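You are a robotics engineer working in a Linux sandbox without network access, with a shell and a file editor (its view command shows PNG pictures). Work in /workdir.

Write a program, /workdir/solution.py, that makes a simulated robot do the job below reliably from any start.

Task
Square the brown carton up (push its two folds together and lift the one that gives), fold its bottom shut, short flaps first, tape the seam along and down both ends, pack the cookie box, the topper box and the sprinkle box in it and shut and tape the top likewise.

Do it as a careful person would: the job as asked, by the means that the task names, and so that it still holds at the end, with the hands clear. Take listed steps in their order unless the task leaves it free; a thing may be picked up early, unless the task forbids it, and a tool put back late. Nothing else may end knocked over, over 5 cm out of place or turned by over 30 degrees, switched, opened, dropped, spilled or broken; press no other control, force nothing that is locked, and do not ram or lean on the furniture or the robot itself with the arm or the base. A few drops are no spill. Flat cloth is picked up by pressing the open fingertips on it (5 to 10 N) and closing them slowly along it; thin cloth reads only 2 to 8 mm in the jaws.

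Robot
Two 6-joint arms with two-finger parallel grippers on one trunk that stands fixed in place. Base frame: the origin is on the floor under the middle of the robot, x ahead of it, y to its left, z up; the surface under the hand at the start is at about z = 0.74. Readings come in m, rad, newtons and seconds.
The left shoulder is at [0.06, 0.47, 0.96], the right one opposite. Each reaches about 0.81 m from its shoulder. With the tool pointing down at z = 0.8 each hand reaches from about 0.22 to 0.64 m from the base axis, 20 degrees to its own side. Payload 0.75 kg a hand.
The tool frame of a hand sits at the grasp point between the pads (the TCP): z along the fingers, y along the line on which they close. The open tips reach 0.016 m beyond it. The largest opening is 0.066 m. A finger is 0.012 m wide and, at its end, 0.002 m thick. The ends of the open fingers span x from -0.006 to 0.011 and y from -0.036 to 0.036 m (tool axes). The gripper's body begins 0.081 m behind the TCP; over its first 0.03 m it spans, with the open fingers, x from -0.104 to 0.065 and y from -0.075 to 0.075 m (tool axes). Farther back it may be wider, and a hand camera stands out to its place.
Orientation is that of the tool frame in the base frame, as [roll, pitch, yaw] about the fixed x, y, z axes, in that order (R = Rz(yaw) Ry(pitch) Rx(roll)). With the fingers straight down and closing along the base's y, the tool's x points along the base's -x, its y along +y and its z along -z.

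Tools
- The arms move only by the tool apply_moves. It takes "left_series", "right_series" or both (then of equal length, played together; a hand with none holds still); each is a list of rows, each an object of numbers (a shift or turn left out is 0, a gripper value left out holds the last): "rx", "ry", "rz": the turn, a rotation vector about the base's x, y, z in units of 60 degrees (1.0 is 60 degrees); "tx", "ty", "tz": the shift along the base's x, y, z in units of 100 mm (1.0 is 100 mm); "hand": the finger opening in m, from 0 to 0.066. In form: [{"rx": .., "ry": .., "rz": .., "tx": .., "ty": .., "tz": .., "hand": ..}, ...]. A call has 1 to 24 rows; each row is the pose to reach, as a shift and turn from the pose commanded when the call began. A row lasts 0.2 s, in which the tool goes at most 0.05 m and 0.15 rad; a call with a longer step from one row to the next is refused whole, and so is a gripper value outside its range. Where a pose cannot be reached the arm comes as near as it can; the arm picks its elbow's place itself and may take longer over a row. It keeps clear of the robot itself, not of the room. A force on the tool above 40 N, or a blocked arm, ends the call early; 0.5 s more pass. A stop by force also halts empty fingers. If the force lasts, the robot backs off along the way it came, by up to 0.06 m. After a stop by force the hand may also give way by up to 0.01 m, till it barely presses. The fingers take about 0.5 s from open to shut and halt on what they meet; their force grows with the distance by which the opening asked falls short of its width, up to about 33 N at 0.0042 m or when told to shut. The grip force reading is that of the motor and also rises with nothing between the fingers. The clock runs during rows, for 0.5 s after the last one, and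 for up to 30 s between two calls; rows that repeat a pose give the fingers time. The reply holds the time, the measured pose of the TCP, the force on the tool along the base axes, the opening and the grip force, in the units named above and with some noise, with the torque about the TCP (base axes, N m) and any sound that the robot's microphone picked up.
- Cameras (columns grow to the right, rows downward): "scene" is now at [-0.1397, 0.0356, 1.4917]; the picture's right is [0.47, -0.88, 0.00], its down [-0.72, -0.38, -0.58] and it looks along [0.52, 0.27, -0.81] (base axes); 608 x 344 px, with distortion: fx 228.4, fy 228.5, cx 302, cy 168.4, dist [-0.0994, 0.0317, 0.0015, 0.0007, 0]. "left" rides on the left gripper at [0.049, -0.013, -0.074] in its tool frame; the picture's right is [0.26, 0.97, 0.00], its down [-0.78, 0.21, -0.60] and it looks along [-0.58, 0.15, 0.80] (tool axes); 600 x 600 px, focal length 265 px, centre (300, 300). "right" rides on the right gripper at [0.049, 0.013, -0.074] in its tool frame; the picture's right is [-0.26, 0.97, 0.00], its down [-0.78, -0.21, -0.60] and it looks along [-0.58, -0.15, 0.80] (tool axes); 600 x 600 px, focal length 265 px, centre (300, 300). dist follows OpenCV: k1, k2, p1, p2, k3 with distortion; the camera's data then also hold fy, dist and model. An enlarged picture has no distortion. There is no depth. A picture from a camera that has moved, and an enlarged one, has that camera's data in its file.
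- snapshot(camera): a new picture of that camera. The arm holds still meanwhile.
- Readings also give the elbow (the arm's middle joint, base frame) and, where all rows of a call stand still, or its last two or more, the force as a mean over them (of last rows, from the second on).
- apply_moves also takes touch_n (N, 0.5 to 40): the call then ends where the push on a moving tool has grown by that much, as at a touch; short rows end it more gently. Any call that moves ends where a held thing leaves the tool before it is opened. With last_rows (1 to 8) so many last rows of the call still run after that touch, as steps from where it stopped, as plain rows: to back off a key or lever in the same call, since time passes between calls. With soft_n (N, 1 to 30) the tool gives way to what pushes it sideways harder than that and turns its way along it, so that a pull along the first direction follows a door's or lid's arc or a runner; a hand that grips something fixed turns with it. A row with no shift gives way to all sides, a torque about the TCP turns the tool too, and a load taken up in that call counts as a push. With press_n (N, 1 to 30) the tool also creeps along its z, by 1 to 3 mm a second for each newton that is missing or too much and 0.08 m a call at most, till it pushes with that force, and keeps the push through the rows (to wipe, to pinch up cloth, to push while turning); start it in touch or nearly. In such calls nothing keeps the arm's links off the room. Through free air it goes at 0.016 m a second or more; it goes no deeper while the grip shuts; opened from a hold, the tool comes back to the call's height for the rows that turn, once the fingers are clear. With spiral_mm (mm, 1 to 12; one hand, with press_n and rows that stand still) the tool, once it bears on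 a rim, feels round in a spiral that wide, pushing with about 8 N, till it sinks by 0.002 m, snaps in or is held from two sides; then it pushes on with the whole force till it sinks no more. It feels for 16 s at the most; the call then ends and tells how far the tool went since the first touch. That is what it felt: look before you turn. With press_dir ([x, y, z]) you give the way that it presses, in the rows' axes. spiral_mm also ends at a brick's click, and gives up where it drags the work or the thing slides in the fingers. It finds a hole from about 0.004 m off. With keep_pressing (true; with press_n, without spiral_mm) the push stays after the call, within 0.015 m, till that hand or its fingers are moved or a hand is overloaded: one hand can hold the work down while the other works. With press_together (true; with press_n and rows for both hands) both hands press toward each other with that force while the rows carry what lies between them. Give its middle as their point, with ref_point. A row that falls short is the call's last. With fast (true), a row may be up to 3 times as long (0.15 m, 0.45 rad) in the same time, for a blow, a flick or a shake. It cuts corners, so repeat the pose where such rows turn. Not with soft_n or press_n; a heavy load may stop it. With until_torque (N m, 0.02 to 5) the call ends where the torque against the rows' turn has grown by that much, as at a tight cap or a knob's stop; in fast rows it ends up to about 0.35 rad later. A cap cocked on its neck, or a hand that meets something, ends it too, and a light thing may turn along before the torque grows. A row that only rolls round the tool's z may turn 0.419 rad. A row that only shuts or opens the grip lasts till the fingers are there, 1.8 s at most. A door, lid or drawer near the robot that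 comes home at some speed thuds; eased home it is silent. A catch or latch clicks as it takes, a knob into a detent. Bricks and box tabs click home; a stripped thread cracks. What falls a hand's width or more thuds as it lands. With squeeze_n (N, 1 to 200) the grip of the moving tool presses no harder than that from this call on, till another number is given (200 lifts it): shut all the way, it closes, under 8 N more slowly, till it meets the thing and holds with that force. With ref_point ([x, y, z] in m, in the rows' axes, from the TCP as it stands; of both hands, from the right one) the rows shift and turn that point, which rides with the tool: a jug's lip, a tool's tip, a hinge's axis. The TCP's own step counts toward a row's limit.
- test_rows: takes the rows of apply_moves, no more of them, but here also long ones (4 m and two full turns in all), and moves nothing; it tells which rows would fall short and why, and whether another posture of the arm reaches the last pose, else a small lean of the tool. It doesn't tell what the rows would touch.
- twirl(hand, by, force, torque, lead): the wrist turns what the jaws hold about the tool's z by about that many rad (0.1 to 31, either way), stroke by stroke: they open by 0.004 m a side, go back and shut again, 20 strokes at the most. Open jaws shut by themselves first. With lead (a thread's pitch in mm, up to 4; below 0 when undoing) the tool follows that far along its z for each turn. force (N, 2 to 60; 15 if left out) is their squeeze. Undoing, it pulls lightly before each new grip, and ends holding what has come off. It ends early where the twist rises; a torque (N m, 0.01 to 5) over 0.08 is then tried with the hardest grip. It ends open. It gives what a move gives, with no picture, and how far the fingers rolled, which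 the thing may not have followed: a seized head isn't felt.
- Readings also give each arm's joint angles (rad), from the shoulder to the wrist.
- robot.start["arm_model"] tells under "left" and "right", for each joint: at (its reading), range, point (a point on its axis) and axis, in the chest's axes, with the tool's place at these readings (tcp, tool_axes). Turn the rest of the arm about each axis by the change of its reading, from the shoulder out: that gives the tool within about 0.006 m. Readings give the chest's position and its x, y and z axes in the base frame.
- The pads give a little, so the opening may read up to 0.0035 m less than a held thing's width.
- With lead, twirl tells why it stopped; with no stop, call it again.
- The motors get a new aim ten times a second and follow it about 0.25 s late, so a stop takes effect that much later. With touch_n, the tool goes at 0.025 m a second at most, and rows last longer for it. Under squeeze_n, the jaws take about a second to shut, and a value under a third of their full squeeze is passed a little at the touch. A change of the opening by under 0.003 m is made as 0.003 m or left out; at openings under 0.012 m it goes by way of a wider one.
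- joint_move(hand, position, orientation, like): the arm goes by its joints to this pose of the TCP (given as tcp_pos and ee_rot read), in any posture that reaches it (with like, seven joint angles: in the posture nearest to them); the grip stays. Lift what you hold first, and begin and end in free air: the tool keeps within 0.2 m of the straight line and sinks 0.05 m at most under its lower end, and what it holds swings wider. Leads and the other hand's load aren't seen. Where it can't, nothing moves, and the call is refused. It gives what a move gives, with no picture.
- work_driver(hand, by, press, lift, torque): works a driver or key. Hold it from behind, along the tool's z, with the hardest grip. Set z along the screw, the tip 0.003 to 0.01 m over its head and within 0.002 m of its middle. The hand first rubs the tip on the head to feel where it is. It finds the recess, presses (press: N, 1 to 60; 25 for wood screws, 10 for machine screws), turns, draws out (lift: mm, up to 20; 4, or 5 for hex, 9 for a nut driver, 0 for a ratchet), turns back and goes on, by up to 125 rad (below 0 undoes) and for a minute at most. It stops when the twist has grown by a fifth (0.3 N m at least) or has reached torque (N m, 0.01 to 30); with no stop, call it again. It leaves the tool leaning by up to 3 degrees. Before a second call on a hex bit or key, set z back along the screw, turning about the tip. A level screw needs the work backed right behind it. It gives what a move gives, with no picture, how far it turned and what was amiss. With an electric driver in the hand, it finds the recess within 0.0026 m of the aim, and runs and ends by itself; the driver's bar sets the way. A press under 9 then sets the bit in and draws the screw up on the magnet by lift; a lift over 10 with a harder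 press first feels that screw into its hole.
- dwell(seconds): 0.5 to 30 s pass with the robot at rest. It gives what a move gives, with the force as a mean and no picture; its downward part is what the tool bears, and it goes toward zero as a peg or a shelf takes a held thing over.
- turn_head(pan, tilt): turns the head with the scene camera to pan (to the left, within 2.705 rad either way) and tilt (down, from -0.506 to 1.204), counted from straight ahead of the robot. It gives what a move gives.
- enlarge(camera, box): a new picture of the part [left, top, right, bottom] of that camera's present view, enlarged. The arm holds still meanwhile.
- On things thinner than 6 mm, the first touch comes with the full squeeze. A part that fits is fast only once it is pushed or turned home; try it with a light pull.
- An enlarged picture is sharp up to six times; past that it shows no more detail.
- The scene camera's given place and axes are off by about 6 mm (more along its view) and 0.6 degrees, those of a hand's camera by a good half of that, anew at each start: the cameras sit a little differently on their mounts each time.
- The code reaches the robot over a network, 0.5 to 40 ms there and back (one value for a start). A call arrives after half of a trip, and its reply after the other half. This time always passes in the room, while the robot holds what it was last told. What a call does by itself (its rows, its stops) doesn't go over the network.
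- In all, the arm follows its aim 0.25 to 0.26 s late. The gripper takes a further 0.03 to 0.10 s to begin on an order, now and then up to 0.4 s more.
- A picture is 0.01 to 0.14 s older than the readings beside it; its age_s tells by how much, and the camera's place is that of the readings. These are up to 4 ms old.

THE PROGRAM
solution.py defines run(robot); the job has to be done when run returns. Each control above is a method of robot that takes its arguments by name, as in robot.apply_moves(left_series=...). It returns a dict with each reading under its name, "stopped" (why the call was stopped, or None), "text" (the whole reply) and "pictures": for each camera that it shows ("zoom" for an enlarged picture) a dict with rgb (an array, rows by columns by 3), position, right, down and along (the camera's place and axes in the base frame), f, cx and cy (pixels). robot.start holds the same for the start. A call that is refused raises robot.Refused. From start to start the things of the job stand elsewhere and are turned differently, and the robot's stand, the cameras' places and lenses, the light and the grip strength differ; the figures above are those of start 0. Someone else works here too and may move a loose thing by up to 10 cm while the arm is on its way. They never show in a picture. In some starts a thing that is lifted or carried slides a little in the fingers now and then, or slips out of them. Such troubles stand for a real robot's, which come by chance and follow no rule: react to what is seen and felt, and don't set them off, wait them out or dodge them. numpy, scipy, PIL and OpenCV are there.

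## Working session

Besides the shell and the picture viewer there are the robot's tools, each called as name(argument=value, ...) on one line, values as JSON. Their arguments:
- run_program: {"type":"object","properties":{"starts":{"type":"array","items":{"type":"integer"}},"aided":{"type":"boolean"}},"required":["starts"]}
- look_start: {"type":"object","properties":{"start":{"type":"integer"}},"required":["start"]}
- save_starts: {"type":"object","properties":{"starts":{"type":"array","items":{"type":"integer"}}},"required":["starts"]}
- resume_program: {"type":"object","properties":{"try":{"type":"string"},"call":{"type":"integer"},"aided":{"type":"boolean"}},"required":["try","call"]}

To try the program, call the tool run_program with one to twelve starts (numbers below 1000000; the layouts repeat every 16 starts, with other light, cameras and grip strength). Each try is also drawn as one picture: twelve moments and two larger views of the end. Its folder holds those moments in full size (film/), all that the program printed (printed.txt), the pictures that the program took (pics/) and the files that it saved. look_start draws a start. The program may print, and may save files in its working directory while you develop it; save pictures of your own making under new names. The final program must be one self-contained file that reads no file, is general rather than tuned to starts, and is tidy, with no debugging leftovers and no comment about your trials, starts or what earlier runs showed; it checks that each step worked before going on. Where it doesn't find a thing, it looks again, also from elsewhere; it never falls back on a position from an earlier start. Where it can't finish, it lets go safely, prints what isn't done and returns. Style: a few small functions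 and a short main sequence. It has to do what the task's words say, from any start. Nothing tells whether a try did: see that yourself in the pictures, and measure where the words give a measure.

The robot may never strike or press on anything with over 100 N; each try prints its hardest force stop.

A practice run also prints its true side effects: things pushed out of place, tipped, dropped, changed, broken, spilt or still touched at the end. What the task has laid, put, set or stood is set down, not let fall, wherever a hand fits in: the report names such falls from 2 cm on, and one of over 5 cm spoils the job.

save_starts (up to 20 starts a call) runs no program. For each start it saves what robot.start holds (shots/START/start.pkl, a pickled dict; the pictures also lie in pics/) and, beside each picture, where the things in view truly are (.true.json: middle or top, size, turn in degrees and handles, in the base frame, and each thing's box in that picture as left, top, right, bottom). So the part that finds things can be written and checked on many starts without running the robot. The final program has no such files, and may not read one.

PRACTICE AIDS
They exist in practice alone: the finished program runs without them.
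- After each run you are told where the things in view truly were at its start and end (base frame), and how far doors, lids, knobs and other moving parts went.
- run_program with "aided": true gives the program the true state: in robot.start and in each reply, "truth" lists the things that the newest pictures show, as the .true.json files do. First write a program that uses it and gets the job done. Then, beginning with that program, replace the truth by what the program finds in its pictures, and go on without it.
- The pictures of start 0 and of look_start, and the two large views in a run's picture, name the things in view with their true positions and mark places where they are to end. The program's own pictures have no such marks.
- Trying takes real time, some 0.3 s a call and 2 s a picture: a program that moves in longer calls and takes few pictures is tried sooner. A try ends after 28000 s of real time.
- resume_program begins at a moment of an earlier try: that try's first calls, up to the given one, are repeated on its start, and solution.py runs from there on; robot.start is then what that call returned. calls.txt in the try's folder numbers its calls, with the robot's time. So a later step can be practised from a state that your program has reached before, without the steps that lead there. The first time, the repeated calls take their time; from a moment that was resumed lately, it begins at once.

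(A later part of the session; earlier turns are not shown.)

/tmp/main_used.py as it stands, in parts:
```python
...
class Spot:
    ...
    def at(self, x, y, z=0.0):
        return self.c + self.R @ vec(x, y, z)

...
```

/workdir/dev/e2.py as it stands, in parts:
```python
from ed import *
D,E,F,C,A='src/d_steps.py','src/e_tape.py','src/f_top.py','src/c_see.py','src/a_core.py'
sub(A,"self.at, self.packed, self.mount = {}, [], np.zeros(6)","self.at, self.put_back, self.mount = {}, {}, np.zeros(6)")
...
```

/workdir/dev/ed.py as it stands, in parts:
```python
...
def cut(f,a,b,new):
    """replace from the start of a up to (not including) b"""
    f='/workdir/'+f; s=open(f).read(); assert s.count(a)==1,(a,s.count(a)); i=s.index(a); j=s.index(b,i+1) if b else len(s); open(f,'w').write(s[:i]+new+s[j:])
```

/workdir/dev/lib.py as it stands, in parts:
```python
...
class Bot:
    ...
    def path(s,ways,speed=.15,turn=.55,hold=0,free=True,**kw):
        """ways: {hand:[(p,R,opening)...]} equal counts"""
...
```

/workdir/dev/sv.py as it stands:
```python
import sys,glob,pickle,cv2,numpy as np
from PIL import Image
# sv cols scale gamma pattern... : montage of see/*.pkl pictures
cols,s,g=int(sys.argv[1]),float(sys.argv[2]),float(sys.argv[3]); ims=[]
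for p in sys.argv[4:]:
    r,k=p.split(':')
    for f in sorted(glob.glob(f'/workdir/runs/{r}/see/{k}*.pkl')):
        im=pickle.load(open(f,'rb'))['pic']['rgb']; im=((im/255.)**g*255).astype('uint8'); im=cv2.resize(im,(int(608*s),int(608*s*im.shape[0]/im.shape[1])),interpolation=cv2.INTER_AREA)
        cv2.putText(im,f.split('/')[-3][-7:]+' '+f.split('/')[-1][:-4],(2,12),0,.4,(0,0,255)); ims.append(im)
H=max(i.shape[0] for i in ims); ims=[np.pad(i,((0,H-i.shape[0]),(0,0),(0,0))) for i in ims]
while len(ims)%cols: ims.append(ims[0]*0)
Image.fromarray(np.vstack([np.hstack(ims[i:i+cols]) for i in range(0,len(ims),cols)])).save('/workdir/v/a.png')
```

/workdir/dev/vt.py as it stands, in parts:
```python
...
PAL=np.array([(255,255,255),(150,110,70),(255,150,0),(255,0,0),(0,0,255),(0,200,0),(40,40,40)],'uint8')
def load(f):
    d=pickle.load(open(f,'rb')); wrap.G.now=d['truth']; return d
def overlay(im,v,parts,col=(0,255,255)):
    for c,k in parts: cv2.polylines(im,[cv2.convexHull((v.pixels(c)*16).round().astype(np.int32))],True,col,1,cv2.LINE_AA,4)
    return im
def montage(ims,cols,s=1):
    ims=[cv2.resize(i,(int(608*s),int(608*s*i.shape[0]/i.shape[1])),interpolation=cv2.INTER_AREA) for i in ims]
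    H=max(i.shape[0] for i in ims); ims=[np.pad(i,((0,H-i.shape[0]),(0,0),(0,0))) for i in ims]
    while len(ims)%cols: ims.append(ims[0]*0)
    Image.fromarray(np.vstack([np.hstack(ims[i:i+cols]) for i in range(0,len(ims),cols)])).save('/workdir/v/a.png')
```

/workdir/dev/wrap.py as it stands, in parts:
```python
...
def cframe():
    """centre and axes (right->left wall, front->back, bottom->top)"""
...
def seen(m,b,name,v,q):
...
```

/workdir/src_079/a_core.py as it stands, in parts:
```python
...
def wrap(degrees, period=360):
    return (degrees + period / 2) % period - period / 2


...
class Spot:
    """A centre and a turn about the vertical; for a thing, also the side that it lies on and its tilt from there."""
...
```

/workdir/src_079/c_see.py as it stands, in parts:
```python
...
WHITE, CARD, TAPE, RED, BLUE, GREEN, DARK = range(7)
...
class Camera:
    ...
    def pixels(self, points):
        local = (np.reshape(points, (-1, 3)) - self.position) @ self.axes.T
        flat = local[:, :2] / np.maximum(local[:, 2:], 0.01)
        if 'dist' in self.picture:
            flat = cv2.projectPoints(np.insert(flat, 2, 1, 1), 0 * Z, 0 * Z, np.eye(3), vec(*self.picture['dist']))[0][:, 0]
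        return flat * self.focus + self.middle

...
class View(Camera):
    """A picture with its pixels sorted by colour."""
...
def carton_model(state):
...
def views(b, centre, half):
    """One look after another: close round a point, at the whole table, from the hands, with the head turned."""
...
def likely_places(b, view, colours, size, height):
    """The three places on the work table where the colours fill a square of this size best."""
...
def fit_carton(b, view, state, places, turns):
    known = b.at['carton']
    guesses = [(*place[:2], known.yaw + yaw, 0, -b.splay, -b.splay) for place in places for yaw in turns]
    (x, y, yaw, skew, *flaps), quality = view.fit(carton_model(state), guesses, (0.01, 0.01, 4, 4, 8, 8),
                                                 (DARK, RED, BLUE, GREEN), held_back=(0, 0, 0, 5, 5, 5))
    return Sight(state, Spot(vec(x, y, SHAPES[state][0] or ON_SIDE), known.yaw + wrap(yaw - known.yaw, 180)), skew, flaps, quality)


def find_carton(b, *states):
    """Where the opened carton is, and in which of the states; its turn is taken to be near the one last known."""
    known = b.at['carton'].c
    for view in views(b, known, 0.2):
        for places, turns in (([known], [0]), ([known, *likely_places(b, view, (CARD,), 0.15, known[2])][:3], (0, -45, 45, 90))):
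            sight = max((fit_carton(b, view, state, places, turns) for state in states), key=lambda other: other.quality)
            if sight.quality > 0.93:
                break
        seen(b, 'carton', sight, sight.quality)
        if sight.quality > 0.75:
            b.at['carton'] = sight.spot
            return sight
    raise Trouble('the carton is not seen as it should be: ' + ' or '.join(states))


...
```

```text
truly, parts that move: brown carton back bottom flap turns from 90 (shut) to 0 (open) degrees: 0 at the start, -0.2 to 0.5 on the way, -0.2 at the end; brown carton back wall turns from 90 (shut) to 0 (open) degrees: 178 at the start, 45 to 178 on the way, 91.7 at the end; brown carton front bottom flap turns from 90 (shut) to 0 (open) degrees: 0 at the start, 0 to 0.1 on the way, 0.1 at the end; brown carton left bottom flap turns from 90 (shut) to 0 (open) degrees: 0 at the start, 0 to 2.5 on the way, 1.3 at the end; brown carton left wall turns from 90 (shut) to 0 (open) degrees: 2 at the start, 2 to 135 on the way, 88.3 at the end; brown carton back top flap turns from 90 (shut) to 0 (open) degrees: 0 at the start, -0.2 to 0 on the way, -0.2 at the end; brown carton left top flap turns from 90 (shut) to 0 (open) degrees: 0 at the start, 0 to 2.2 on the way, 1.3 at the end; brown carton front top flap turns from 90 (shut) to 0 (open) degrees: 0 at the start, 0 to 0.5 on the way, 0.5 at the end
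Trouble: the carton does not stay square
FAILED open Trouble('gave up') ['g:25'] rt 343

start 3014: the program ran to its end; ended at 709 s after 383 calls; force stops 0; side effects: none; picture: runs/080_start3014/film.png
truly, at the start (base frame, m): cookie box middle [0.72, 0.322, 0.759], turned -143.0 degrees; brown carton inside top [0.422, 0.075, 0.818], turned -98.0 degrees; topper box middle [0.686, 0.15, 0.757], turned 50.0 degrees; sprinkle box middle [0.633, -0.189, 0.758], turned 139.0 degrees; brown carton back bottom flap middle [0.358, -0.067, 0.751], turned to 0.0 degrees (shut 90.0, open 0.0); brown carton back wall middle [0.443, -0.079, 0.751], turned to 178.0 degrees (shut 90.0, open 0.0); brown carton front bottom flap middle [0.378, 0.081, 0.742], turned to 0.0 degrees (shut 90.0, open 0.0); brown carton left bottom flap middle [0.387, 0.115, 0.748], turned to 0.0 degrees (shut 90.0, open 0.0); brown carton back top flap middle [0.529, -0.091, 0.751], turned to 0.0 degrees (shut 90.0, open 0.0); brown carton left wall middle [0.468, 0.104, 0.748], turned to 2.0 degrees (shut 90.0, open 0.0); brown carton front top flap middle [0.549, 0.058, 0.742], turned to 0.0 degrees (shut 90.0, open 0.0); brown carton left top flap middle [0.55, 0.093, 0.748], turned to 0.0 degrees (shut 90.0, open 0.0); red tape gun middle [0.532, -0.335, 0.769], turned 8.0 degrees
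truly, at the end (base frame, m): brown carton middle [0.442, -0.102, 0.79], turned 133.0 degrees; cookie box middle [0.459, -0.012, 0.766], turned 43.0 degrees; brown carton inside top [0.498, -0.05, 0.748], turned 133.0 degrees; topper box middle [0.506, -0.064, 0.762], turned -137.0 degrees; small dropper bottle middle [0.408, -0.529, 0.773], turned -115.0 degrees; small dropper bottle middle [0.448, -0.571, 0.773], turned -90.0 degrees; small dropper bottle middle [0.408, -0.613, 0.773], turned -65.0 degrees; red tape gun middle [0.531, -0.341, 0.769], turned 5.0 degrees; small dropper bottle middle [0.448, -0.655, 0.773], turned -115.0 degrees; small dropper bottle middle [0.408, -0.697, 0.773], turned -90.0 degrees; brown carton front top flap middle [0.47, -0.076, 0.838], turned to 90.1 degrees (shut 90.0, open 0.0); colour holder middle [0.518, -0.655, 0.753], turned -90.0 degrees; brown carton left top flap middle [0.548, -0.103, 0.833], turned to 91.4 degrees (shut 90.0, open 0.0)
truly, parts that move: brown carton back bottom flap turns from 90 (shut) to 0 (open) degrees: 0 at the start, 0 to 90.6 on the way, 90 at the end; brown carton back wall turns from 90 (shut) to 0 (open) degrees: 178 at the start, 45 to 178 on the way, 90.5 at the end; brown carton front bottom flap turns from 90 (shut) to 0 (open) degrees: 0 at the start, -0.8 to 90.6 on the way, 90 at the end; brown carton left bottom flap turns from 90 (shut) to 0 (open) degrees: 0 at the start, 0 to 155.2 on the way, 89.7 at the end; brown carton back top flap turns from 90 (shut) to 0 (open) degrees: 0 at the start, -81.1 to 90.3 on the way, 90.3 at the end; brown carton left wall turns from 90 (shut) to 0 (open) degrees: 2 at the start, 2 to 135 on the way, 89.5 at the end; brown carton front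 top flap turns from 90 (shut) to 0 (open) degrees: 0 at the start, -93.3 to 90.3 on the way, 90.1 at the end; brown carton left top flap turns from 90 (shut) to 0 (open) degrees: 0 at the start, 0 to 152 on the way, 91.4 at the end
stop before end call 383 rt 1280

start 3015: the program ran to its end; ended at 764 s after 423 calls; force stops 0; side effects: none; picture: runs/080_start3015/film.png
truly, at the start (base frame, m): brown carton middle [0.419, 0.026, 0.742], turned -107.0 degrees; cookie box middle [0.391, 0.32, 0.759], turned -148.0 degrees; brown carton inside top [0.379, 0.038, 0.818], turned -107.0 degrees; topper box middle [0.512, 0.263, 0.757], turned 104.0 degrees; sprinkle box middle [0.634, -0.058, 0.758], turned -57.0 degrees; brown carton back wall middle [0.375, -0.117, 0.751], turned to 178.0 degrees (shut 90.0, open 0.0); brown carton back bottom flap middle [0.293, -0.092, 0.751], turned to 0.0 degrees (shut 90.0, open 0.0); brown carton front bottom flap middle [0.337, 0.051, 0.742], turned to 0.0 degrees (shut 90.0, open 0.0); brown carton left bottom flap middle [0.351, 0.084, 0.748], turned to 0.0 degrees (shut 90.0, open 0.0); brown carton left wall middle [0.429, 0.059, 0.748], turned to 2.0 degrees (shut 90.0, open 0.0); brown carton back top flap middle [0.458, -0.143, 0.751], turned to 0.0 degrees (shut 90.0, open 0.0); brown carton front top flap middle [0.502, 0.001, 0.742], turned to 0.0 degrees (shut 90.0, open 0.0); brown carton left top flap middle [0.508, 0.035, 0.748], turned to 0.0 degrees (shut 90.0, open 0.0); red tape gun middle [0.546, -0.271, 0.769], turned 27.0 degrees
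truly, at the end (base frame, m): brown carton middle [0.456, -0.1, 0.79], turned 134.0 degrees; cookie box middle [0.483, -0.003, 0.766], turned 44.0 degrees; topper box middle [0.524, -0.063, 0.763], turned 44.0 degrees; small dropper bottle middle [0.358, -0.529, 0.773], turned -115.0 degrees; small dropper bottle middle [0.398, -0.571, 0.773], turned -90.0 degrees; small dropper bottle middle [0.358, -0.613, 0.773], turned -65.0 degrees; small dropper bottle middle [0.398, -0.655, 0.773], turned -115.0 degrees; red tape gun middle [0.55, -0.277, 0.769], turned 25.0 degrees; small dropper bottle middle [0.358, -0.697, 0.773], turned -90.0 degrees; colour holder middle [0.468, -0.655, 0.753], turned -90.0 degrees; brown carton front top flap middle [0.483, -0.073, 0.838], turned to 90.3 degrees (shut 90.0, open 0.0); small dropper bottle middle [0.398, -0.739, 0.773], turned -65.0 degrees; brown carton left top flap middle [0.563, -0.099, 0.833], turned to 91.0 degrees (shut 90.0, open 0.0)
truly, parts that move: brown carton back wall turns from 90 (shut) to 0 (open) degrees: 178 at the start, 45 to 178 on the way, 89.3 at the end; brown carton back bottom flap turns from 90 (shut) to 0 (open) degrees: 0 at the start, 0 to 90.5 on the way, 90 at the end; brown carton front bottom flap turns from 90 (shut) to 0 (open) degrees: 0 at the start, -0.8 to 90.5 on the way, 90 at the end; brown carton left bottom flap turns from 90 (shut) to 0 (open) degrees: 0 at the start, -0.4 to 155.4 on the way, 89.7 at the end; brown carton left wall turns from 90 (shut) to 0 (open) degrees: 2 at the start, 2 to 135 on the way, 90.7 at the end; brown carton back top flap turns from 90 (shut) to 0 (open) degrees: 0 at the start, -80.6 to 90.3 on the way, 90.3 at the end; brown carton front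 top flap turns from 90 (shut) to 0 (open) degrees: 0 at the start, -92.6 to 90.4 on the way, 90.3 at the end; brown carton left top flap turns from 90 (shut) to 0 (open) degrees: 0 at the start, 0 to 151.5 on the way, 91 at the end
stop before end call 423 rt 1467

start 3017: the program ran to its end; ended at 655 s after 376 calls; force stops 0; side effects: none; picture: runs/080_start3017/film.png
truly, at the start (base frame, m): cookie box middle [0.357, 0.359, 0.759], turned -105.0 degrees; brown carton inside top [0.362, 0.148, 0.818], turned -79.0 degrees; topper box middle [0.617, 0.263, 0.757], turned 78.0 degrees; sprinkle box middle [0.537, -0.158, 0.758], turned 6.0 degrees; brown carton back bottom flap middle [0.347, -0.008, 0.751], turned to 0.0 degrees (shut 90.0, open 0.0); brown carton back wall middle [0.432, 0.009, 0.751], turned to 178.0 degrees (shut 90.0, open 0.0); brown carton back top flap middle [0.517, 0.025, 0.751], turned to 0.0 degrees (shut 90.0, open 0.0); brown carton front bottom flap middle [0.319, 0.139, 0.742], turned to 0.0 degrees (shut 90.0, open 0.0); brown carton left bottom flap middle [0.316, 0.175, 0.748], turned to 0.0 degrees (shut 90.0, open 0.0); brown carton left wall middle [0.397, 0.19, 0.748], turned to 2.0 degrees (shut 90.0, open 0.0); brown carton front top flap middle [0.488, 0.172, 0.742], turned to 0.0 degrees (shut 90.0, open 0.0); brown carton left top flap middle [0.477, 0.206, 0.748], turned to 0.0 degrees (shut 90.0, open 0.0); red tape gun middle [0.456, -0.324, 0.769], turned 4.0 degrees
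truly, at the end (base frame, m): brown carton middle [0.444, -0.089, 0.79], turned 134.0 degrees; cookie box middle [0.465, 0.001, 0.766], turned -137.0 degrees; topper box middle [0.517, -0.046, 0.763], turned 43.0 degrees; small dropper bottle middle [0.358, -0.529, 0.773], turned -115.0 degrees; small dropper bottle middle [0.398, -0.571, 0.773], turned -90.0 degrees; red tape gun middle [0.46, -0.332, 0.769], turned 2.0 degrees; small dropper bottle middle [0.358, -0.613, 0.773], turned -65.0 degrees; small dropper bottle middle [0.398, -0.655, 0.773], turned -115.0 degrees; small dropper bottle middle [0.358, -0.697, 0.773], turned -90.0 degrees; colour holder middle [0.468, -0.655, 0.753], turned -90.0 degrees; brown carton front top flap middle [0.471, -0.062, 0.839], turned to 89.2 degrees (shut 90.0, open 0.0); small dropper bottle middle [0.398, -0.739, 0.773], turned -65.0 degrees; brown carton left top flap middle [0.551, -0.089, 0.834], turned to 90.7 degrees (shut 90.0, open 0.0)
truly, parts that move: brown carton back bottom flap turns from 90 (shut) to 0 (open) degrees: 0 at the start, 0 to 90.5 on the way, 90 at the end; brown carton back wall turns from 90 (shut) to 0 (open) degrees: 178 at the start, 45 to 178 on the way, 89.3 at the end; brown carton back top flap turns from 90 (shut) to 0 (open) degrees: 0 at the start, -79.8 to 90.3 on the way, 89.4 at the end; brown carton front bottom flap turns from 90 (shut) to 0 (open) degrees: 0 at the start, -0.8 to 90.5 on the way, 90 at the end; brown carton left bottom flap turns from 90 (shut) to 0 (open) degrees: 0 at the start, -1.2 to 155.4 on the way, 89.7 at the end; brown carton left wall turns from 90 (shut) to 0 (open) degrees: 2 at the start, 2 to 135 on the way, 90.7 at the end; brown carton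 front top flap turns from 90 (shut) to 0 (open) degrees: 0 at the start, -92.9 to 90.4 on the way, 89.2 at the end; brown carton left top flap turns from 90 (shut) to 0 (open) degrees: 0 at the start, 0 to 151 on the way, 90.7 at the end
stop before end call 376 rt 1196

start 3021: the program ran to its end; ended at 714 s after 377 calls; force stops 0; side effects: none; picture: runs/080_start3021/film.png
truly, at the start (base frame, m): brown carton middle [0.324, 0.243, 0.742], turned -80.0 degrees; cookie box middle [0.449, 0.414, 0.759], turned 170.0 degrees; brown carton inside top [0.282, 0.236, 0.818], turned -80.0 degrees; topper box middle [0.596, 0.278, 0.757], turned 12.0 degrees; sprinkle box middle [0.572, -0.066, 0.758], turned -8.0 degrees; brown carton back bottom flap middle [0.265, 0.08, 0.751], turned to 0.0 degrees (shut 90.0, open 0.0); brown carton back wall middle [0.35, 0.096, 0.751], turned to 178.0 degrees (shut 90.0, open 0.0); brown carton back top flap middle [0.435, 0.111, 0.751], turned to 0.0 degrees (shut 90.0, open 0.0); brown carton front bottom flap middle [0.239, 0.228, 0.742], turned to 0.0 degrees (shut 90.0, open 0.0); brown carton left bottom flap middle [0.236, 0.263, 0.748], turned to 0.0 degrees (shut 90.0, open 0.0); brown carton left wall middle [0.317, 0.278, 0.748], turned to 2.0 degrees (shut 90.0, open 0.0); brown carton front top flap middle [0.409, 0.258, 0.742], turned to 0.0 degrees (shut 90.0, open 0.0); red tape gun middle [0.412, -0.208, 0.769], turned 0.0 degrees; brown carton left top flap middle [0.399, 0.292, 0.748], turned to 0.0 degrees (shut 90.0, open 0.0)
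truly, at the end (base frame, m): brown carton middle [0.451, -0.06, 0.79], turned 139.0 degrees; cookie box middle [0.462, 0.031, 0.766], turned 47.0 degrees; brown carton inside top [0.501, -0.002, 0.748], turned 139.0 degrees; topper box middle [0.518, -0.01, 0.762], turned -132.0 degrees; sprinkle box middle [0.473, 0.031, 0.803], turned -133.0 degrees; small dropper bottle middle [0.308, -0.429, 0.773], turned -115.0 degrees; small dropper bottle middle [0.348, -0.471, 0.773], turned -90.0 degrees; small dropper bottle middle [0.308, -0.513, 0.773], turned -65.0 degrees; small dropper bottle middle [0.348, -0.555, 0.773], turned -115.0 degrees; small dropper bottle middle [0.308, -0.597, 0.773], turned -90.0 degrees; colour holder middle [0.418, -0.555, 0.753], turned -90.0 degrees; red tape gun middle [0.414, -0.218, 0.769], turned -2.0 degrees; small dropper bottle middle [0.348, -0.639, 0.773], turned -65.0 degrees; small dropper bottle middle [0.308, -0.681, 0.773], turned -115.0 degrees; brown carton right wall middle [0.418, 0.071, 0.79], turned to 90.7 degrees (shut 90.0, open 0.0); striped tea towel middle [0.607, -0.546, 0.767], its own corners [[0.62, -0.404, 0.766], [0.542, -0.546, 0.745], [0.688, -0.648, 0.747], [0.677, -0.562, 0.745]], 20% lying open
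truly, parts that move: brown carton back bottom flap turns from 90 (shut) to 0 (open) degrees: 0 at the start, 0 to 90.5 on the way, 90 at the end; brown carton back wall turns from 90 (shut) to 0 (open) degrees: 178 at the start, 45 to 178 on the way, 89.3 at the end; brown carton back top flap turns from 90 (shut) to 0 (open) degrees: 0 at the start, -81.5 to 90.3 on the way, 90.2 at the end; brown carton front bottom flap turns from 90 (shut) to 0 (open) degrees: 0 at the start, -0.7 to 90.5 on the way, 90 at the end; brown carton left bottom flap turns from 90 (shut) to 0 (open) degrees: 0 at the start, -1.7 to 155.6 on the way, 89.7 at the end; brown carton left wall turns from 90 (shut) to 0 (open) degrees: 2 at the start, 2 to 135 on the way, 90.7 at the end; brown carton front top flap turns from 90 (shut) to 0 (open) degrees: 0 at the start, -92.5 to 90.3 on the way, 90.1 at the end; brown carton left top flap turns from 90 (shut) to 0 (open) degrees: 0 at the start, 0 to 151.3 on the way, 91 at the end
stop before end call 377 rt 1298

start 3022: the program ran to its end; ended at 795 s after 436 calls; force stops 0; side effects: none; picture: runs/080_start3022/film.png
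truly, at the start (base frame, m): brown carton middle [0.387, 0.118, 0.742], turned -49.0 degrees; cookie box middle [0.323, 0.354, 0.759], turned 106.0 degrees; brown carton inside top [0.356, 0.091, 0.818], turned -49.0 degrees; topper box middle [0.671, 0.388, 0.757], turned -119.0 degrees; sprinkle box middle [0.682, -0.229, 0.758], turned 101.0 degrees; brown carton back bottom flap middle [0.42, -0.052, 0.751], turned to 0.0 degrees (shut 90.0, open 0.0); brown carton front bottom flap middle [0.322, 0.062, 0.742], turned to 0.0 degrees (shut 90.0, open 0.0); brown carton left bottom flap middle [0.302, 0.091, 0.748], turned to 0.0 degrees (shut 90.0, open 0.0); brown carton back wall middle [0.485, 0.005, 0.751], turned to 178.0 degrees (shut 90.0, open 0.0); brown carton left top flap middle [0.427, 0.199, 0.748], turned to 0.0 degrees (shut 90.0, open 0.0); brown carton left wall middle [0.365, 0.145, 0.748], turned to 2.0 degrees (shut 90.0, open 0.0); brown carton front top flap middle [0.453, 0.175, 0.742], turned to 0.0 degrees (shut 90.0, open 0.0); brown carton back top flap middle [0.551, 0.061, 0.751], turned to 0.0 degrees (shut 90.0, open 0.0); red tape gun middle [0.397, -0.309, 0.769], turned 25.0 degrees; carton leaflet middle [0.743, 0.068, 0.873], turned -86.0 degrees
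truly, at the end (base frame, m): brown carton middle [0.436, -0.106, 0.79], turned 133.0 degrees; cookie box middle [0.462, -0.017, 0.766], turned 42.0 degrees; topper box middle [0.508, -0.073, 0.763], turned 42.0 degrees; small dropper bottle middle [0.308, -0.529, 0.773], turned -115.0 degrees; red tape gun middle [0.403, -0.316, 0.769], turned 23.0 degrees; small dropper bottle middle [0.348, -0.571, 0.773], turned -90.0 degrees; small dropper bottle middle [0.308, -0.613, 0.773], turned -65.0 degrees; small dropper bottle middle [0.348, -0.655, 0.773], turned -115.0 degrees; small dropper bottle middle [0.308, -0.697, 0.773], turned -90.0 degrees; colour holder middle [0.418, -0.655, 0.753], turned -90.0 degrees; brown carton front top flap middle [0.464, -0.08, 0.838], turned to 90.1 degrees (shut 90.0, open 0.0); small dropper bottle middle [0.348, -0.739, 0.773], turned -65.0 degrees; brown carton left top flap middle [0.544, -0.108, 0.834], turned to 90.8 degrees (shut 90.0, open 0.0)
truly, parts that move: brown carton back bottom flap turns from 90 (shut) to 0 (open) degrees: 0 at the start, 0 to 90.5 on the way, 90 at the end; brown carton front bottom flap turns from 90 (shut) to 0 (open) degrees: 0 at the start, -1.1 to 90.5 on the way, 90 at the end; brown carton left bottom flap turns from 90 (shut) to 0 (open) degrees: 0 at the start, -1.9 to 155 on the way, 89.7 at the end; brown carton back wall turns from 90 (shut) to 0 (open) degrees: 178 at the start, 45 to 178 on the way, 89.2 at the end; brown carton left top flap turns from 90 (shut) to 0 (open) degrees: 0 at the start, 0 to 151 on the way, 90.8 at the end; brown carton left wall turns from 90 (shut) to 0 (open) degrees: 2 at the start, 2 to 135 on the way, 90.8 at the end; brown carton front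 top flap turns from 90 (shut) to 0 (open) degrees: 0 at the start, -91.5 to 90.4 on the way, 90.1 at the end; brown carton back top flap turns from 90 (shut) to 0 (open) degrees: 0 at the start, -81.1 to 90.3 on the way, 90.3 at the end
stop before end call 436 rt 1468
```

```bash
cd /workdir; cp final_079.py solution.py
sed -n 1,200p runs/080_start3011/log.txt | grep -v "^\[.*\(pressed\|drawn\)" | cut -c1-150 | sed -n '1,3p;16,30p'; ls runs/080_start3011/see | tail -12 | head -4
```

```text
== survey call 0 t=0 rt=0
 see[15] calibr cam[-0.4 0.4 0.1][2 1 0] L[-0.3 -0.2 -0.7 0.3 2.6] R[1.3 -0.1 -0.2 -0.9 -0.1] miss[3 1 1 2 0 1 1 1 1 0 1]
 see[17] gun [427 -283]-1 q0.91 err[7 1]0.3
  ?? 42 right sing [ 0.936  0.328  2.275 -0.     0.19  -0.   ] [ 0.283 -0.168  0.78 ]
  ?? 43 left sing [0.855 0.385 2.223 0.    0.185 0.   ] [0.315 0.176 0.77 ]
  ?? 43 right sing [ 0.936  0.36   2.275 -0.     0.158 -0.   ] [ 0.283 -0.168  0.77 ]
  ?? 44 left sing [0.795 0.355 2.286 0.    0.152 0.   ] [0.321 0.204 0.77 ]
 see[46] flat [417 66]1 q0.99 err[2 2]1.1
 see[46] topper [559 297]72 q0.81 err[6 -2]1.0
 see[46] sprink [560 -198]126 q0.83 err[-2 -5]5.0
[53 80s] edge: Bw178 lw2 c=[417 64 748] y-1 t90 l[-2 2 -1]w0 r[0 -4 -3]w0 up 7.8 8.0 out -2.0 -3.5
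[54 84s] opened 35: Bw143 lw37 c=[419 79 789] y-26 t90 l[-3 -1 0]w0 r[-2 -3 -6]w0 spread -2.0
[55 85s] opened 65: Bw112 lw68 c=[414 107 818] y-1 t90 l[3 0 1]w0 r[0 0 -5]w0 
[57 89s] opened 95: Bw72 lw108 c=[419 156 822] y-0 t90 l[0 -6 3]w0 r[-5 2 -1]w36 
[58 91s] alone: Bw75 lt1 lw105 c=[417 157 816] y37 t90 l[0 -1 -2]w0 r[-4 1 0]w36 
[60 98s] overbent: Bw45 lb2 lt2 lw135 c=[417 195 796] y22 t90 l[0 -1 -4]w0 r[-3 -2 -8]w35 
 see[64] carton tube [462 166] -178 skew46 fl0,0 q0.73 err[45 16]0.0
[64 104s] tube: Bw92 lb1 lt1 lw88 c=[417 150 819] y-14 t90 
081_open_z.pkl
088_open_z.pkl
089_open_z.pkl
096_open_z.pkl
```

```bash
cd /workdir; grep "carton tube" runs/080_start3011/log.txt | cut -c1-100 | head -5; grep -h "carton tube" runs/080_start*/log.txt | grep -v "skew4" | cut -c11-100 | sort -k7 | awk 'NR%2' | head -14; python dev/sv.py 2 .9 1 080_start3011:064 080_start3011:065; cat dev/vt.py
```

```text
 see[64] carton tube [462 166] -178 skew46 fl0,0 q0.73 err[45 16]0.0
 see[65] carton tube [459 166] -178 skew-42 fl-0,-0 q0.76 err[41 16]0.2
 see[72] carton tube [459 166] -178 skew-43 fl-0,0 q0.74 err[42 16]0.1
 see[73] carton tube [460 167] -178 skew-43 fl0,0 q0.75 err[43 16]-0.0
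 see[80] carton tube [461 166] -178 skew-45 fl0,-0 q0.73 err[44 16]-0.2
carton tube [463 167] -178 skew-48 fl-0,-0 q0.72 err[46 16]-0.0
arton tube [457 166] -179 skew-40 fl-0,-0 q0.76 err[40 16]-0.3
carton tube [458 166] -178 skew-41 fl-0,-0 q0.76 err[41 16]0.3
arton tube [414 167] -92 skew2 fl-0,-0 q0.99 err[2 3]0.6
arton tube [458 166] -178 skew-41 fl-0,0 q0.76 err[41 16]0.0
arton tube [423 157] -89 skew2 fl-0,0 q0.97 err[1 2]0.8
arton tube [423 163] -98 skew3 fl-0,0 q0.98 err[5 3]0.1
arton tube [422 167] -93 skew3 fl-0,0 q0.99 err[-3 -1]-0.2
arton tube [461 166] -178 skew-45 fl0,-0 q0.73 err[44 16]-0.2
arton tube [456 166] -179 skew-40 fl0,-0 q0.76 err[39 16]-0.4
arton tube [416 154] -93 skew3 fl0,-0 q0.99 err[-1 0]-0.0
arton tube [461 167] -178 skew-45 fl0,0 q0.73 err[44 16]-0.0
carton tube [458 167] -178 skew-43 fl0,0 q0.75 err[41 16]0.3
arton tube [423 165] -91 skew2 fl0,0 q0.96 err[1 2]0.6
import sys,glob,pickle,time,os; sys.path.insert(0,'/workdir/dev')
import numpy as np,cv2,wrap
from PIL import Image
os.chdir('/workdir/v'); m=wrap.build('abcdef'); os.chdir('/workdir')
PAL=np.array([(255,255,255),(150,110,70),(255,150,0),(255,0,0),(0,0,255),(0,200,0),(40,40,40)],'uint8')
def load(f):
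    d=pickle.load(open(f,'rb')); wrap.G.now=d['truth']; return d
def overlay(im,v,parts,col=(0,255,255)):
    for c,k in parts: cv2.polylines(im,[cv2.convexHull((v.pixels(c)*16).round().astype(np.int32))],True,col,1,cv2.LINE_AA,4)
    return im
def montage(ims,cols,s=1):
    ims=[cv2.resize(i,(int(608*s),int(608*s*i.shape[0]/i.shape[1])),interpolation=cv2.INTER_AREA) for i in ims]
    H=max(i.shape[0] for i in ims); ims=[np.pad(i,((0,H-i.shape[0]),(0,0),(0,0))) for i in ims]
    while len(ims)%cols: ims.append(ims[0]*0)
    Image.fromarray(np.vstack([np.hstack(ims[i:i+cols]) for i in range(0,len(ims),cols)])).save('/workdir/v/a.png')
```

View /workdir/v/a.png

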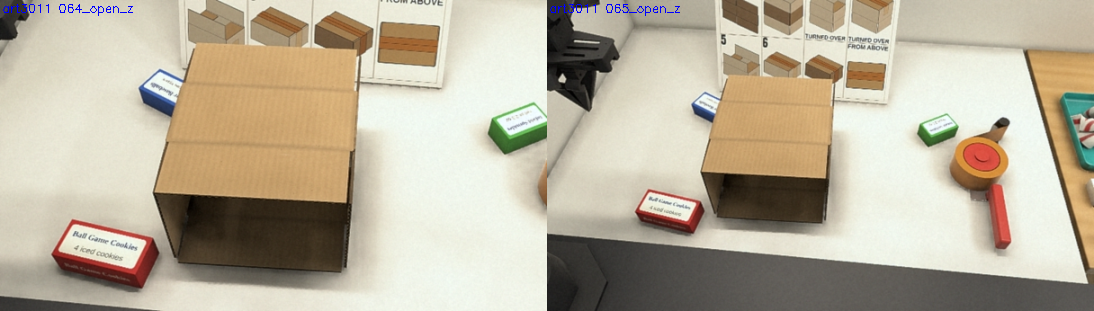

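```bash
cd /workdir; cat > /tmp/q7.py <<'EOF'
import sys,types; sys.path.insert(0,'/workdir/dev')
from vt import *
ims=[]
for f in ('runs/080_start3011/see/064_open_z.pkl','runs/080_start3011/see/065_open_z.pkl',glob.glob('runs/080_start3008/see/*stand_z.pkl')[0]):
    d=load(f); v=m.View(d['pic'],d['mount']['scene']); b=types.SimpleNamespace(at={'carton':m.Spot(*d['at']['carton'])},splay=0)
    print(f,d['at']['carton'],v.size)
    b.at['carton'].yaw=-90; s=m.fit_carton(b,v,'tube',[b.at['carton'].c],[0]); print(s.spot.c,s.spot.yaw,s.skew,s.quality)
    im=PAL[v.colour]; overlay(im,v,m.carton_model('tube')(*s.spot.c[:2],s.spot.yaw,s.skew,0,0)); ims.append(im)
    p=v.pixels(s.spot.c+m.vec(-.08,0,-.075))[0].astype(int); w=np.s_[p[1]-8:p[1]+8,p[0]-8:p[0]+8]; print('inside rgb',d['pic']['rgb'][w].mean((0,1)),'tint',v.tint[w].mean((0,1)),'light',v.light[w].mean())
montage(ims,3,.7)
EOF
python /tmp/q7.py
```

```text
runs/080_start3011/see/064_open_z.pkl (array([0.416, 0.139, 0.817]), np.float64(-88.86714201298133)) [608. 346.]
[0.419 0.154 0.819] -87.7892158965764 1.919194617013919 0.8117695501687963
inside rgb [50.496 39.793 25.453] tint [ 0.245 -0.365] light -1.7619913
runs/080_start3011/see/065_open_z.pkl (array([0.416, 0.139, 0.817]), np.float64(-88.86714201298133)) [608. 346.]
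[0.419 0.153 0.819] -88.0716986067947 1.6115262301691429 0.8141301338853089
inside rgb [51.066 40.039 25.5  ] tint [ 0.248 -0.369] light -1.7532202
runs/080_start3008/see/069_stand_z.pkl (array([0.34 , 0.   , 0.864]), -90) [608. 346.]
[ 0.396 -0.     0.819] -90.64481937527377 0.051915985666772926 0.5967740752260076
inside rgb [48.559 36.977 22.613] tint [ 0.197 -0.343] light -1.6463494
```

View /workdir/v/a.png

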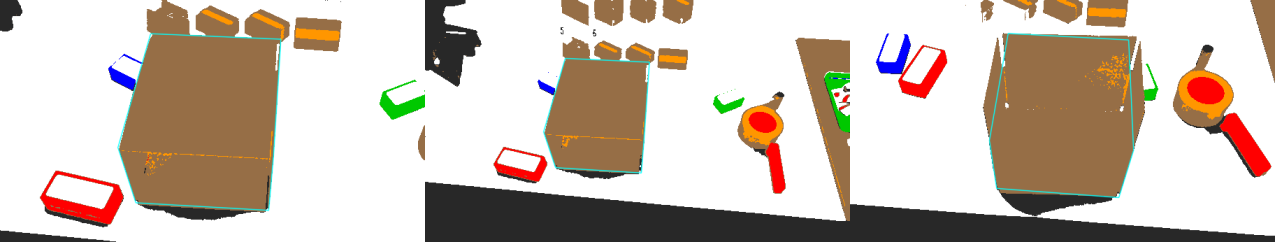

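```bash
cd /workdir; grep -H " carton " runs/0[6-8]*/log.txt | grep "see\[" | grep -v 080_start3011 | awk '{for(i=1;i<=NF;i++) if($i ~ /^q[-0-9]/) q=substr($i,2); print q, $0}' | sort -n > /tmp/cq.txt; wc -l /tmp/cq.txt; awk '$1>0.6 && $1<0.9' /tmp/cq.txt | grep -v "077_start86\|077_start87" | sed 's/runs\///; s/\/log.txt: *see//; s/_start/:/' | cut -c1-105 | awk '{k=$2; sub(/\[.*/,"",k); if(c[k]++<1) print}' | head -32; awk '{b=int($1*20)/20; h[b]++} END{for(k in h) print k,h[k]}' /tmp/cq.txt | sort -n | tail -8 | tr '\n' ';'
```

```text
2103 /tmp/cq.txt
0.69 069:29[297] carton upright [341 54] 62 skew-0 fl-13,3 q0.69
0.76 076:69[232] carton bottom shut [304 -531] 0 skew16 fl-0,-0 q0.76 err[-68 -338]3.1
0.77 062:33[73] carton tucked [347 5] -86 skew3 fl-35,-2 q0.77 err[-2 -2]2.0
0.79 062:22[316] carton upright [317 53] -28 skew0 fl-54,-50 q0.79 err[6 -1]0.9
0.81 061:24[93] carton bottom shut [427 -98] -16 skew-1 fl-0,-0 q0.81 err[-3 0]1.3
0.81 071:51[85] carton tucked [343 -4] -89 skew1 fl-35,-1 q0.81 err[-4 5]-0.3
0.81 080:3009[184] carton on end [434 -9] -30 skew0 fl-0,-0 q0.81 err[5 1]1.8
0.82 062:35[190] carton on end [430 -4] -24 skew-0 fl-0,-0 q0.82 err[0 5]2.1
0.82 069:46[199] carton on end [431 -17] -27 skew-0 fl0,0 q0.82 err[12 2]1.7
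0.82 069:49[274] carton on end [428 -16] -31 skew-0 fl-0,0 q0.82 err[4 1]-0.6
0.83 069:34[195] carton on end [427 -19] -31 skew-0 fl0,-0 q0.83 err[3 2]0.7
0.83 076:66[224] carton on end [427 -13] -30 skew-0 fl-0,-0 q0.83 err[5 2]1.2
0.83 080:1009[186] carton on end [429 -13] -29 skew0 fl-0,0 q0.83 err[6 1]0.9
0.83 080:3010[191] carton on end [433 -18] -32 skew0 fl0,0 q0.83 err[4 2]0.6
0.84 071:50[332] carton on end [428 -20] -30 skew0 fl0,0 q0.84 err[2 1]0.8
0.84 073:50[192] carton on end [427 -20] -30 skew0 fl0,0 q0.84 err[3 1]1.1
0.85 062:32[184] carton on end [434 -22] -29 skew-0 fl0,0 q0.85 err[3 -1]0.6
0.85 069:39[276] carton upright [331 -33] -65 skew0 fl-55,-40 q0.85 err[-7 9]-0.8
0.85 076:65[147] carton bottom shut [390 8] -28 skew-2 fl0,-0 q0.85 err[9 2]0.8
0.85 076:67[252] carton on end [435 -19] -31 skew-0 fl0,0 q0.85 err[5 3]0.4
0.86 062:39[214] carton upright [348 -63] -22 skew0 fl-39,-16 q0.86 err[-7 3]0.2
0.86 066:39[307] carton top shut [507 -50] -49 skew-0 fl-45,-45 q0.86 err[-6 6]-0.2
0.86 071:39[299] carton top shut [504 -46] -48 skew-0 fl-0,0 q0.86 err[-5 6]-0.5
0.87 062:26[229] carton on end [430 1] -25 skew-0 fl-0,-0 q0.87 err[2 3]2.2
0.87 069:42[314] carton on end [432 -11] -29 skew0 fl0,0 q0.87 err[3 2]2.1
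0.87 071:29[185] carton on end [422 2] -28 skew-0 fl0,-0 q0.87 err[-3 -3]1.2
0.87 073:46[380] carton top shut [504 -52] -46 skew0 fl0,0 q0.87
0.87 073:48[380] carton top shut [508 -50] -46 skew0 fl-0,0 q0.87
0.87 076:61[266] carton upright [365 20] -23 skew-0 fl-44,-53 q0.87 err[2 0]-0.2
0.87 080:3022[205] carton on end [424 -17] -33 skew0 fl-0,-0 q0.87 err[11 -1]0.1
0.88 066:32[229] carton on end [426 -21] -31 skew-0 fl0,-0 q0.88 err[1 -1]-0.0
0.88 066:44[540] carton top shut [528 -80] -51 skew-0 fl-45,-45 q0.88
0.6 1;0.65 9;0.7 7;0.75 9;0.8 27;0.85 141;0.9 483;0.95 1424;
```

```bash
cd /workdir; cat > /tmp/e.py <<'EOF'
from ed import sub,cut
cut('src/c_see.py','def find_carton(b, *states):',"        seen(b, 'carton', sight",'''def find_carton(b, *states):
    """Where the opened carton is, and in which of the states. It is taken to be near its last place unless another fits better."""
    def best(places, turns):
        return max((fit_carton(b, view, state, places, turns) for state in states), key=lambda other: other.quality)

    known = b.at['carton'].c
    for view in views(b, known, 0.2):
        sight = best([known], [0])
        if sight.quality < 0.93:
            elsewhere = best([known, *likely_places(b, view, (CARD,), 0.15, known[2])][:3], (0, -45, 45, 90))
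            sight = elsewhere if elsewhere.quality > sight.quality + 0.02 else sight
''')
EOF
cd dev; PYTHONPATH=. python /tmp/e.py; python chk.py; cd ..
cat > /tmp/q8.py <<'EOF'
import sys,types,re; sys.path.insert(0,'/workdir/dev')
from vt import *
from multiprocessing import Pool
OTHER={'on end':('bottom shut','upright'),'tube':('open',),'open':('tube',)}
def job(l):
    g=re.search(r'(runs/\S+)/log.txt: *see\[(\d+)\] carton (\D+) \[(-?\d+) (-?\d+)\] (-?\d+).* q(\S+) err',l)
    if not g: return
    fs=glob.glob('%s/see/%03d_*z.pkl'%(g[1],int(g[2])))
    if not fs: return
    d=load(fs[0]); f=wrap.cframe()
    if f is None or 'carton' not in d['at']: return
    b=types.SimpleNamespace(at={'carton':m.Spot(*d['at']['carton'])},splay=45*(d['tag'] in('cookie','topper','sprinkle','shut2')),right_end=-.44)
    m.views=lambda *a:[m.View(d['pic'],d['mount']['scene'])]; m.seen=lambda *a:0
    try: s=m.find_carton(b,g[3],*OTHER.get(g[3],())[:1])
    except m.Trouble: return g[1][5:],g[2],g[3],'NONE',99,0,float(g[7])
    e=np.linalg.norm((s.spot.c-f[0])[:2])*1000; old=np.linalg.norm(np.array([int(g[4]),int(g[5])])-f[0][:2]*1000)
    return g[1][5:],g[2],g[3],s.state,round(e),round(old),float(g[7]),round(s.quality,2),round(s.skew)
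L=[l for l in open('/tmp/cq.txt') if .7<float(l.split()[0])<.93 and '077_start8' not in l][::3]+[l for l in os.popen('grep -H "carton tube" runs/080_start3011/log.txt')][:1]
R=[r for r in Pool(4).map(job,L) if r]
print(len(R),'median err new/old',np.median([r[4] for r in R]),np.median([r[5] for r in R]))
for r in R:
    if r[2]!=r[3] or abs(r[4]-r[5])>3: print(r)
EOF
timeout 560 python /tmp/q8.py; for s in 2006 3015 3022; do echo == $s; grep "see.*tape" runs/080_start$s/log.txt | awk '{printf "%s ", $1; m=99; for(i=3;i<=NF;i++){gsub(/[][]/,"",$i); if($i!=""&&$i+0<m)m=$i+0}; printf "%d; ", m}'; echo; done; grep -B4 -A1 "Trouble" runs/080_start1002/log.txt runs/080_start3009/log.txt -h | cut -c1-170
```

```text
undefined []
unused ['JOINT_RANGE', 'run'] []
1924 lines
== 2006
see[183] 10; see[183] 15; see[183] 13; see[380] 12; see[380] 15; see[380] 0; see[422] 12; see[422] 15; see[422] 10; 
== 3015
see[179] 11; see[179] 15; see[179] 10; see[378] 12; see[378] 0; see[378] 10; see[422] 12; see[422] 15; see[422] 10; 
== 3022
see[192] 11; see[192] 15; see[192] 12; see[393] 12; see[393] 16; see[393] 0; see[435] 12; see[435] 16; see[435] 10; 
[108 202s] held: Bb90 Bt1 Bw88 fb90 lb94 lw92 rb94 rw92 c=[377 18 864] y-24 t0 l[-2 0 -3]w60 
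== tape call 108 t=202 rt=392
 see[109] carton bottom shut [375 20] -24 skew1 fl0,0 q0.99 err[-2 2]0.8
[109 202s] bottom shut: Bb90 Bt1 Bw88 fb90 lb94 lw92 rb94 c=[377 18 864] y-24 t0 l[-2 0 -3]w60 
Trouble: it found no way there; nothing moved
[112 205s] trouble: Bb90 Bw88 fb90 ft1 lb94 lw92 rb94 c=[378 16 864] y-24 t0 l[5 3 -3]w60 
--
[227 413s] upright: Bt-44 ft-52 rt1 c=[363 16 790] y-20 t0 coo[-52 3 -24] 
 see[230] topper@left [606 373]107 q0.88 err[0 2]0.2
[232 419s] astride: Bt-44 Bw89 ft-52 c=[364 16 790] y-20 t0 l[1 1 1]w66 
[234 425s] gripped: Bt-44 Bw89 ft-52 c=[364 16 790] y-20 t0 l[2 1 4]w0 
Trouble: the topper box is not between the fingers
[234 425s] trouble: Bt-44 Bw89 ft-52 c=[364 16 790] y-20 t0 l[2 1 4]w0 multiprocessing.pool.RemoteTraceback: 
"""
Traceback (most recent call last):
  File "/tmp/q8.py", line 14, in job
    try: s=m.find_carton(b,g[3],*OTHER.get(g[3],())[:1])
           ~~~~~~~~~~~~~^^^^^^^^^^^^^^^^^^^^^^^^^^^^^^^^
  File "main_used.py", line 700, in find_carton
    for view in views(b, known, 0.2):
                ~~~~~^^^^^^^^^^^^^^^
  File "/tmp/q8.py", line 13, in <lambda>
    m.views=lambda *a:[m.View(d['pic'],d['mount']['scene'])]; m.seen=lambda *a:0
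                                       ~~~~~~~~~~^^^^^^^^^
IndexError: only integers, slices (`:`), ellipsis (`...`), numpy.newaxis (`None`) and integer or boolean arrays are valid indices
"""

The above exception was the direct cause of the following exception:

Traceback (most recent call last):
  File "/tmp/q8.py", line 19, in <module>
    R=[r for r in Pool(4).map(job,L) if r]
                  ~~~~~~~~~~~^^^^^^^
IndexError: only integers, slices (`:`), ellipsis (`...`), numpy.newaxis (`None`) and integer or boolean arrays are valid indices
```

```bash
cd /workdir; sed -i "s/if f is None or 'carton' not in d\['at'\]: return/if f is None or 'carton' not in d['at'] or not isinstance(d['mount'],dict): return/" /tmp/q8.py; timeout 560 python /tmp/q8.py 2>&1 | tail -20; grep -h "^\[3[4-7][0-9]\] " runs/080_start2006/log.txt | awk '/sighted/{n++} n>=2' | tail -12 | cut -c1-135; echo; grep -h "^\[3[5-9][0-9]\] " runs/080_start3022/log.txt | tail -12 | cut -c1-135; python dev/sv.py 3 .6 .7 080_start2006:38[01] 080_start3022:39[12]  080_start3015:37[67] 080_start3009:23[0-9]
```

```text
128 median err new/old 4.0 4.0
('076_start69', '232', 'bottom shut', 'bottom shut', 8, 345, 0.76, np.float64(0.87), -4)
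('076_start69', '203', 'bottom shut', 'bottom shut', 4, 26, 0.81, np.float64(0.85), 0)
('080_start3011', '64', 'tube', 'tube', 3, 48, 0.73, np.float64(0.82), 2)

[355] bear [-3 62 0] true[0 -8 62] cant[0 -2] lag[-7 3 0] sh[-5 -18 4]+3 Tq0.16 w21.8 c[-10 -2 0]-1 rip g[-49 4 -19] 
[357] bear [-30 62 8] true[-32 -8 62] cant[1 -2] lag[-1 4 0] sh[-5 -18 4]+3 Tq0.15 w21.8 c[-10 -2 0]-1 rip g[-50 3 -19] 
[358] bear [-60 62 8] true[-60 -4 62] cant[1 -2] lag[-3 -1 1] sh[-5 -18 4]+4 Tq0.08 w21.8 c[-10 -2 0]-1 rip g[-51 3 -19] 
[359] bear [-90 62 8] true[-90 -6 62] cant[0 -2] lag[-3 -2 0] sh[-5 -18 3]-1 Tq0.16 w21.8 c[-10 -2 0]-1 rip g[-51 3 -19] 
[360] near top [-125 62 8] true[-126 -19 45] cant[1 0] lag[-2 7 17] sh[-5 -18 2]-2 Tq0.17 w21.8 c[-10 -2 0]-1 rip g[-51 2 -18] 
[363] sighted [-90 80 86] true[-92 -7 87] cant[7 -1] lag[1 -5 -5] sh[-5 -18 0]-2 Tq0.36 w21.8 c[-11 -2 0]-0 snap g[-54 -4 -18] 
[371] bear [-125 36 86] true[-126 -1 42] cant[3 3] lag[-1 -3 -5] sh[-6 -11 0]+0 Tq0.63 w22.1 c[-11 -2 0]-0 g[-54 -6 -17] 
[373] near edge [-125 46 86] true[-125 -6 46] cant[3 0] lag[-1 -1 1] sh[-6 -11 0]-3 Tq0.62 w22.1 c[-11 -2 0]-0 g[-55 -5 -18] 
[375] near edge [-125 56 86] true[-113 -15 62] cant[-2 0] lag[-14 -4 -3] sh[-6 -11 0]-3 Tq-0.05 w22.1 c[-11 -3 0]-0 rip g[-54 -5 -14] 
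[377] bear [-125 36 86] true[-125 -19 37] cant[-1 5] lag[-3 0 2] sh[-6 -11 0]-3 Tq0.49 w21.8 c[-10 -3 0]-0 g[-56 -5 -14] 
[378] bear [-125 4 86] true[-125 -18 8] cant[0 7] lag[-1 0 -3] sh[-3 -11 0]-0 Tq0.51 w22.1 c[-10 -3 0]-0 g[-56 -4 -14] 
[380] cut [-137 10 32] true[-128 -16 7] cant[-1 3] lag[-11 0 2] sh[-2 -11 0]+0 Tq0.63 w22.1 c[-10 -3 0]-0 snap g[-56 0 -13] 
```

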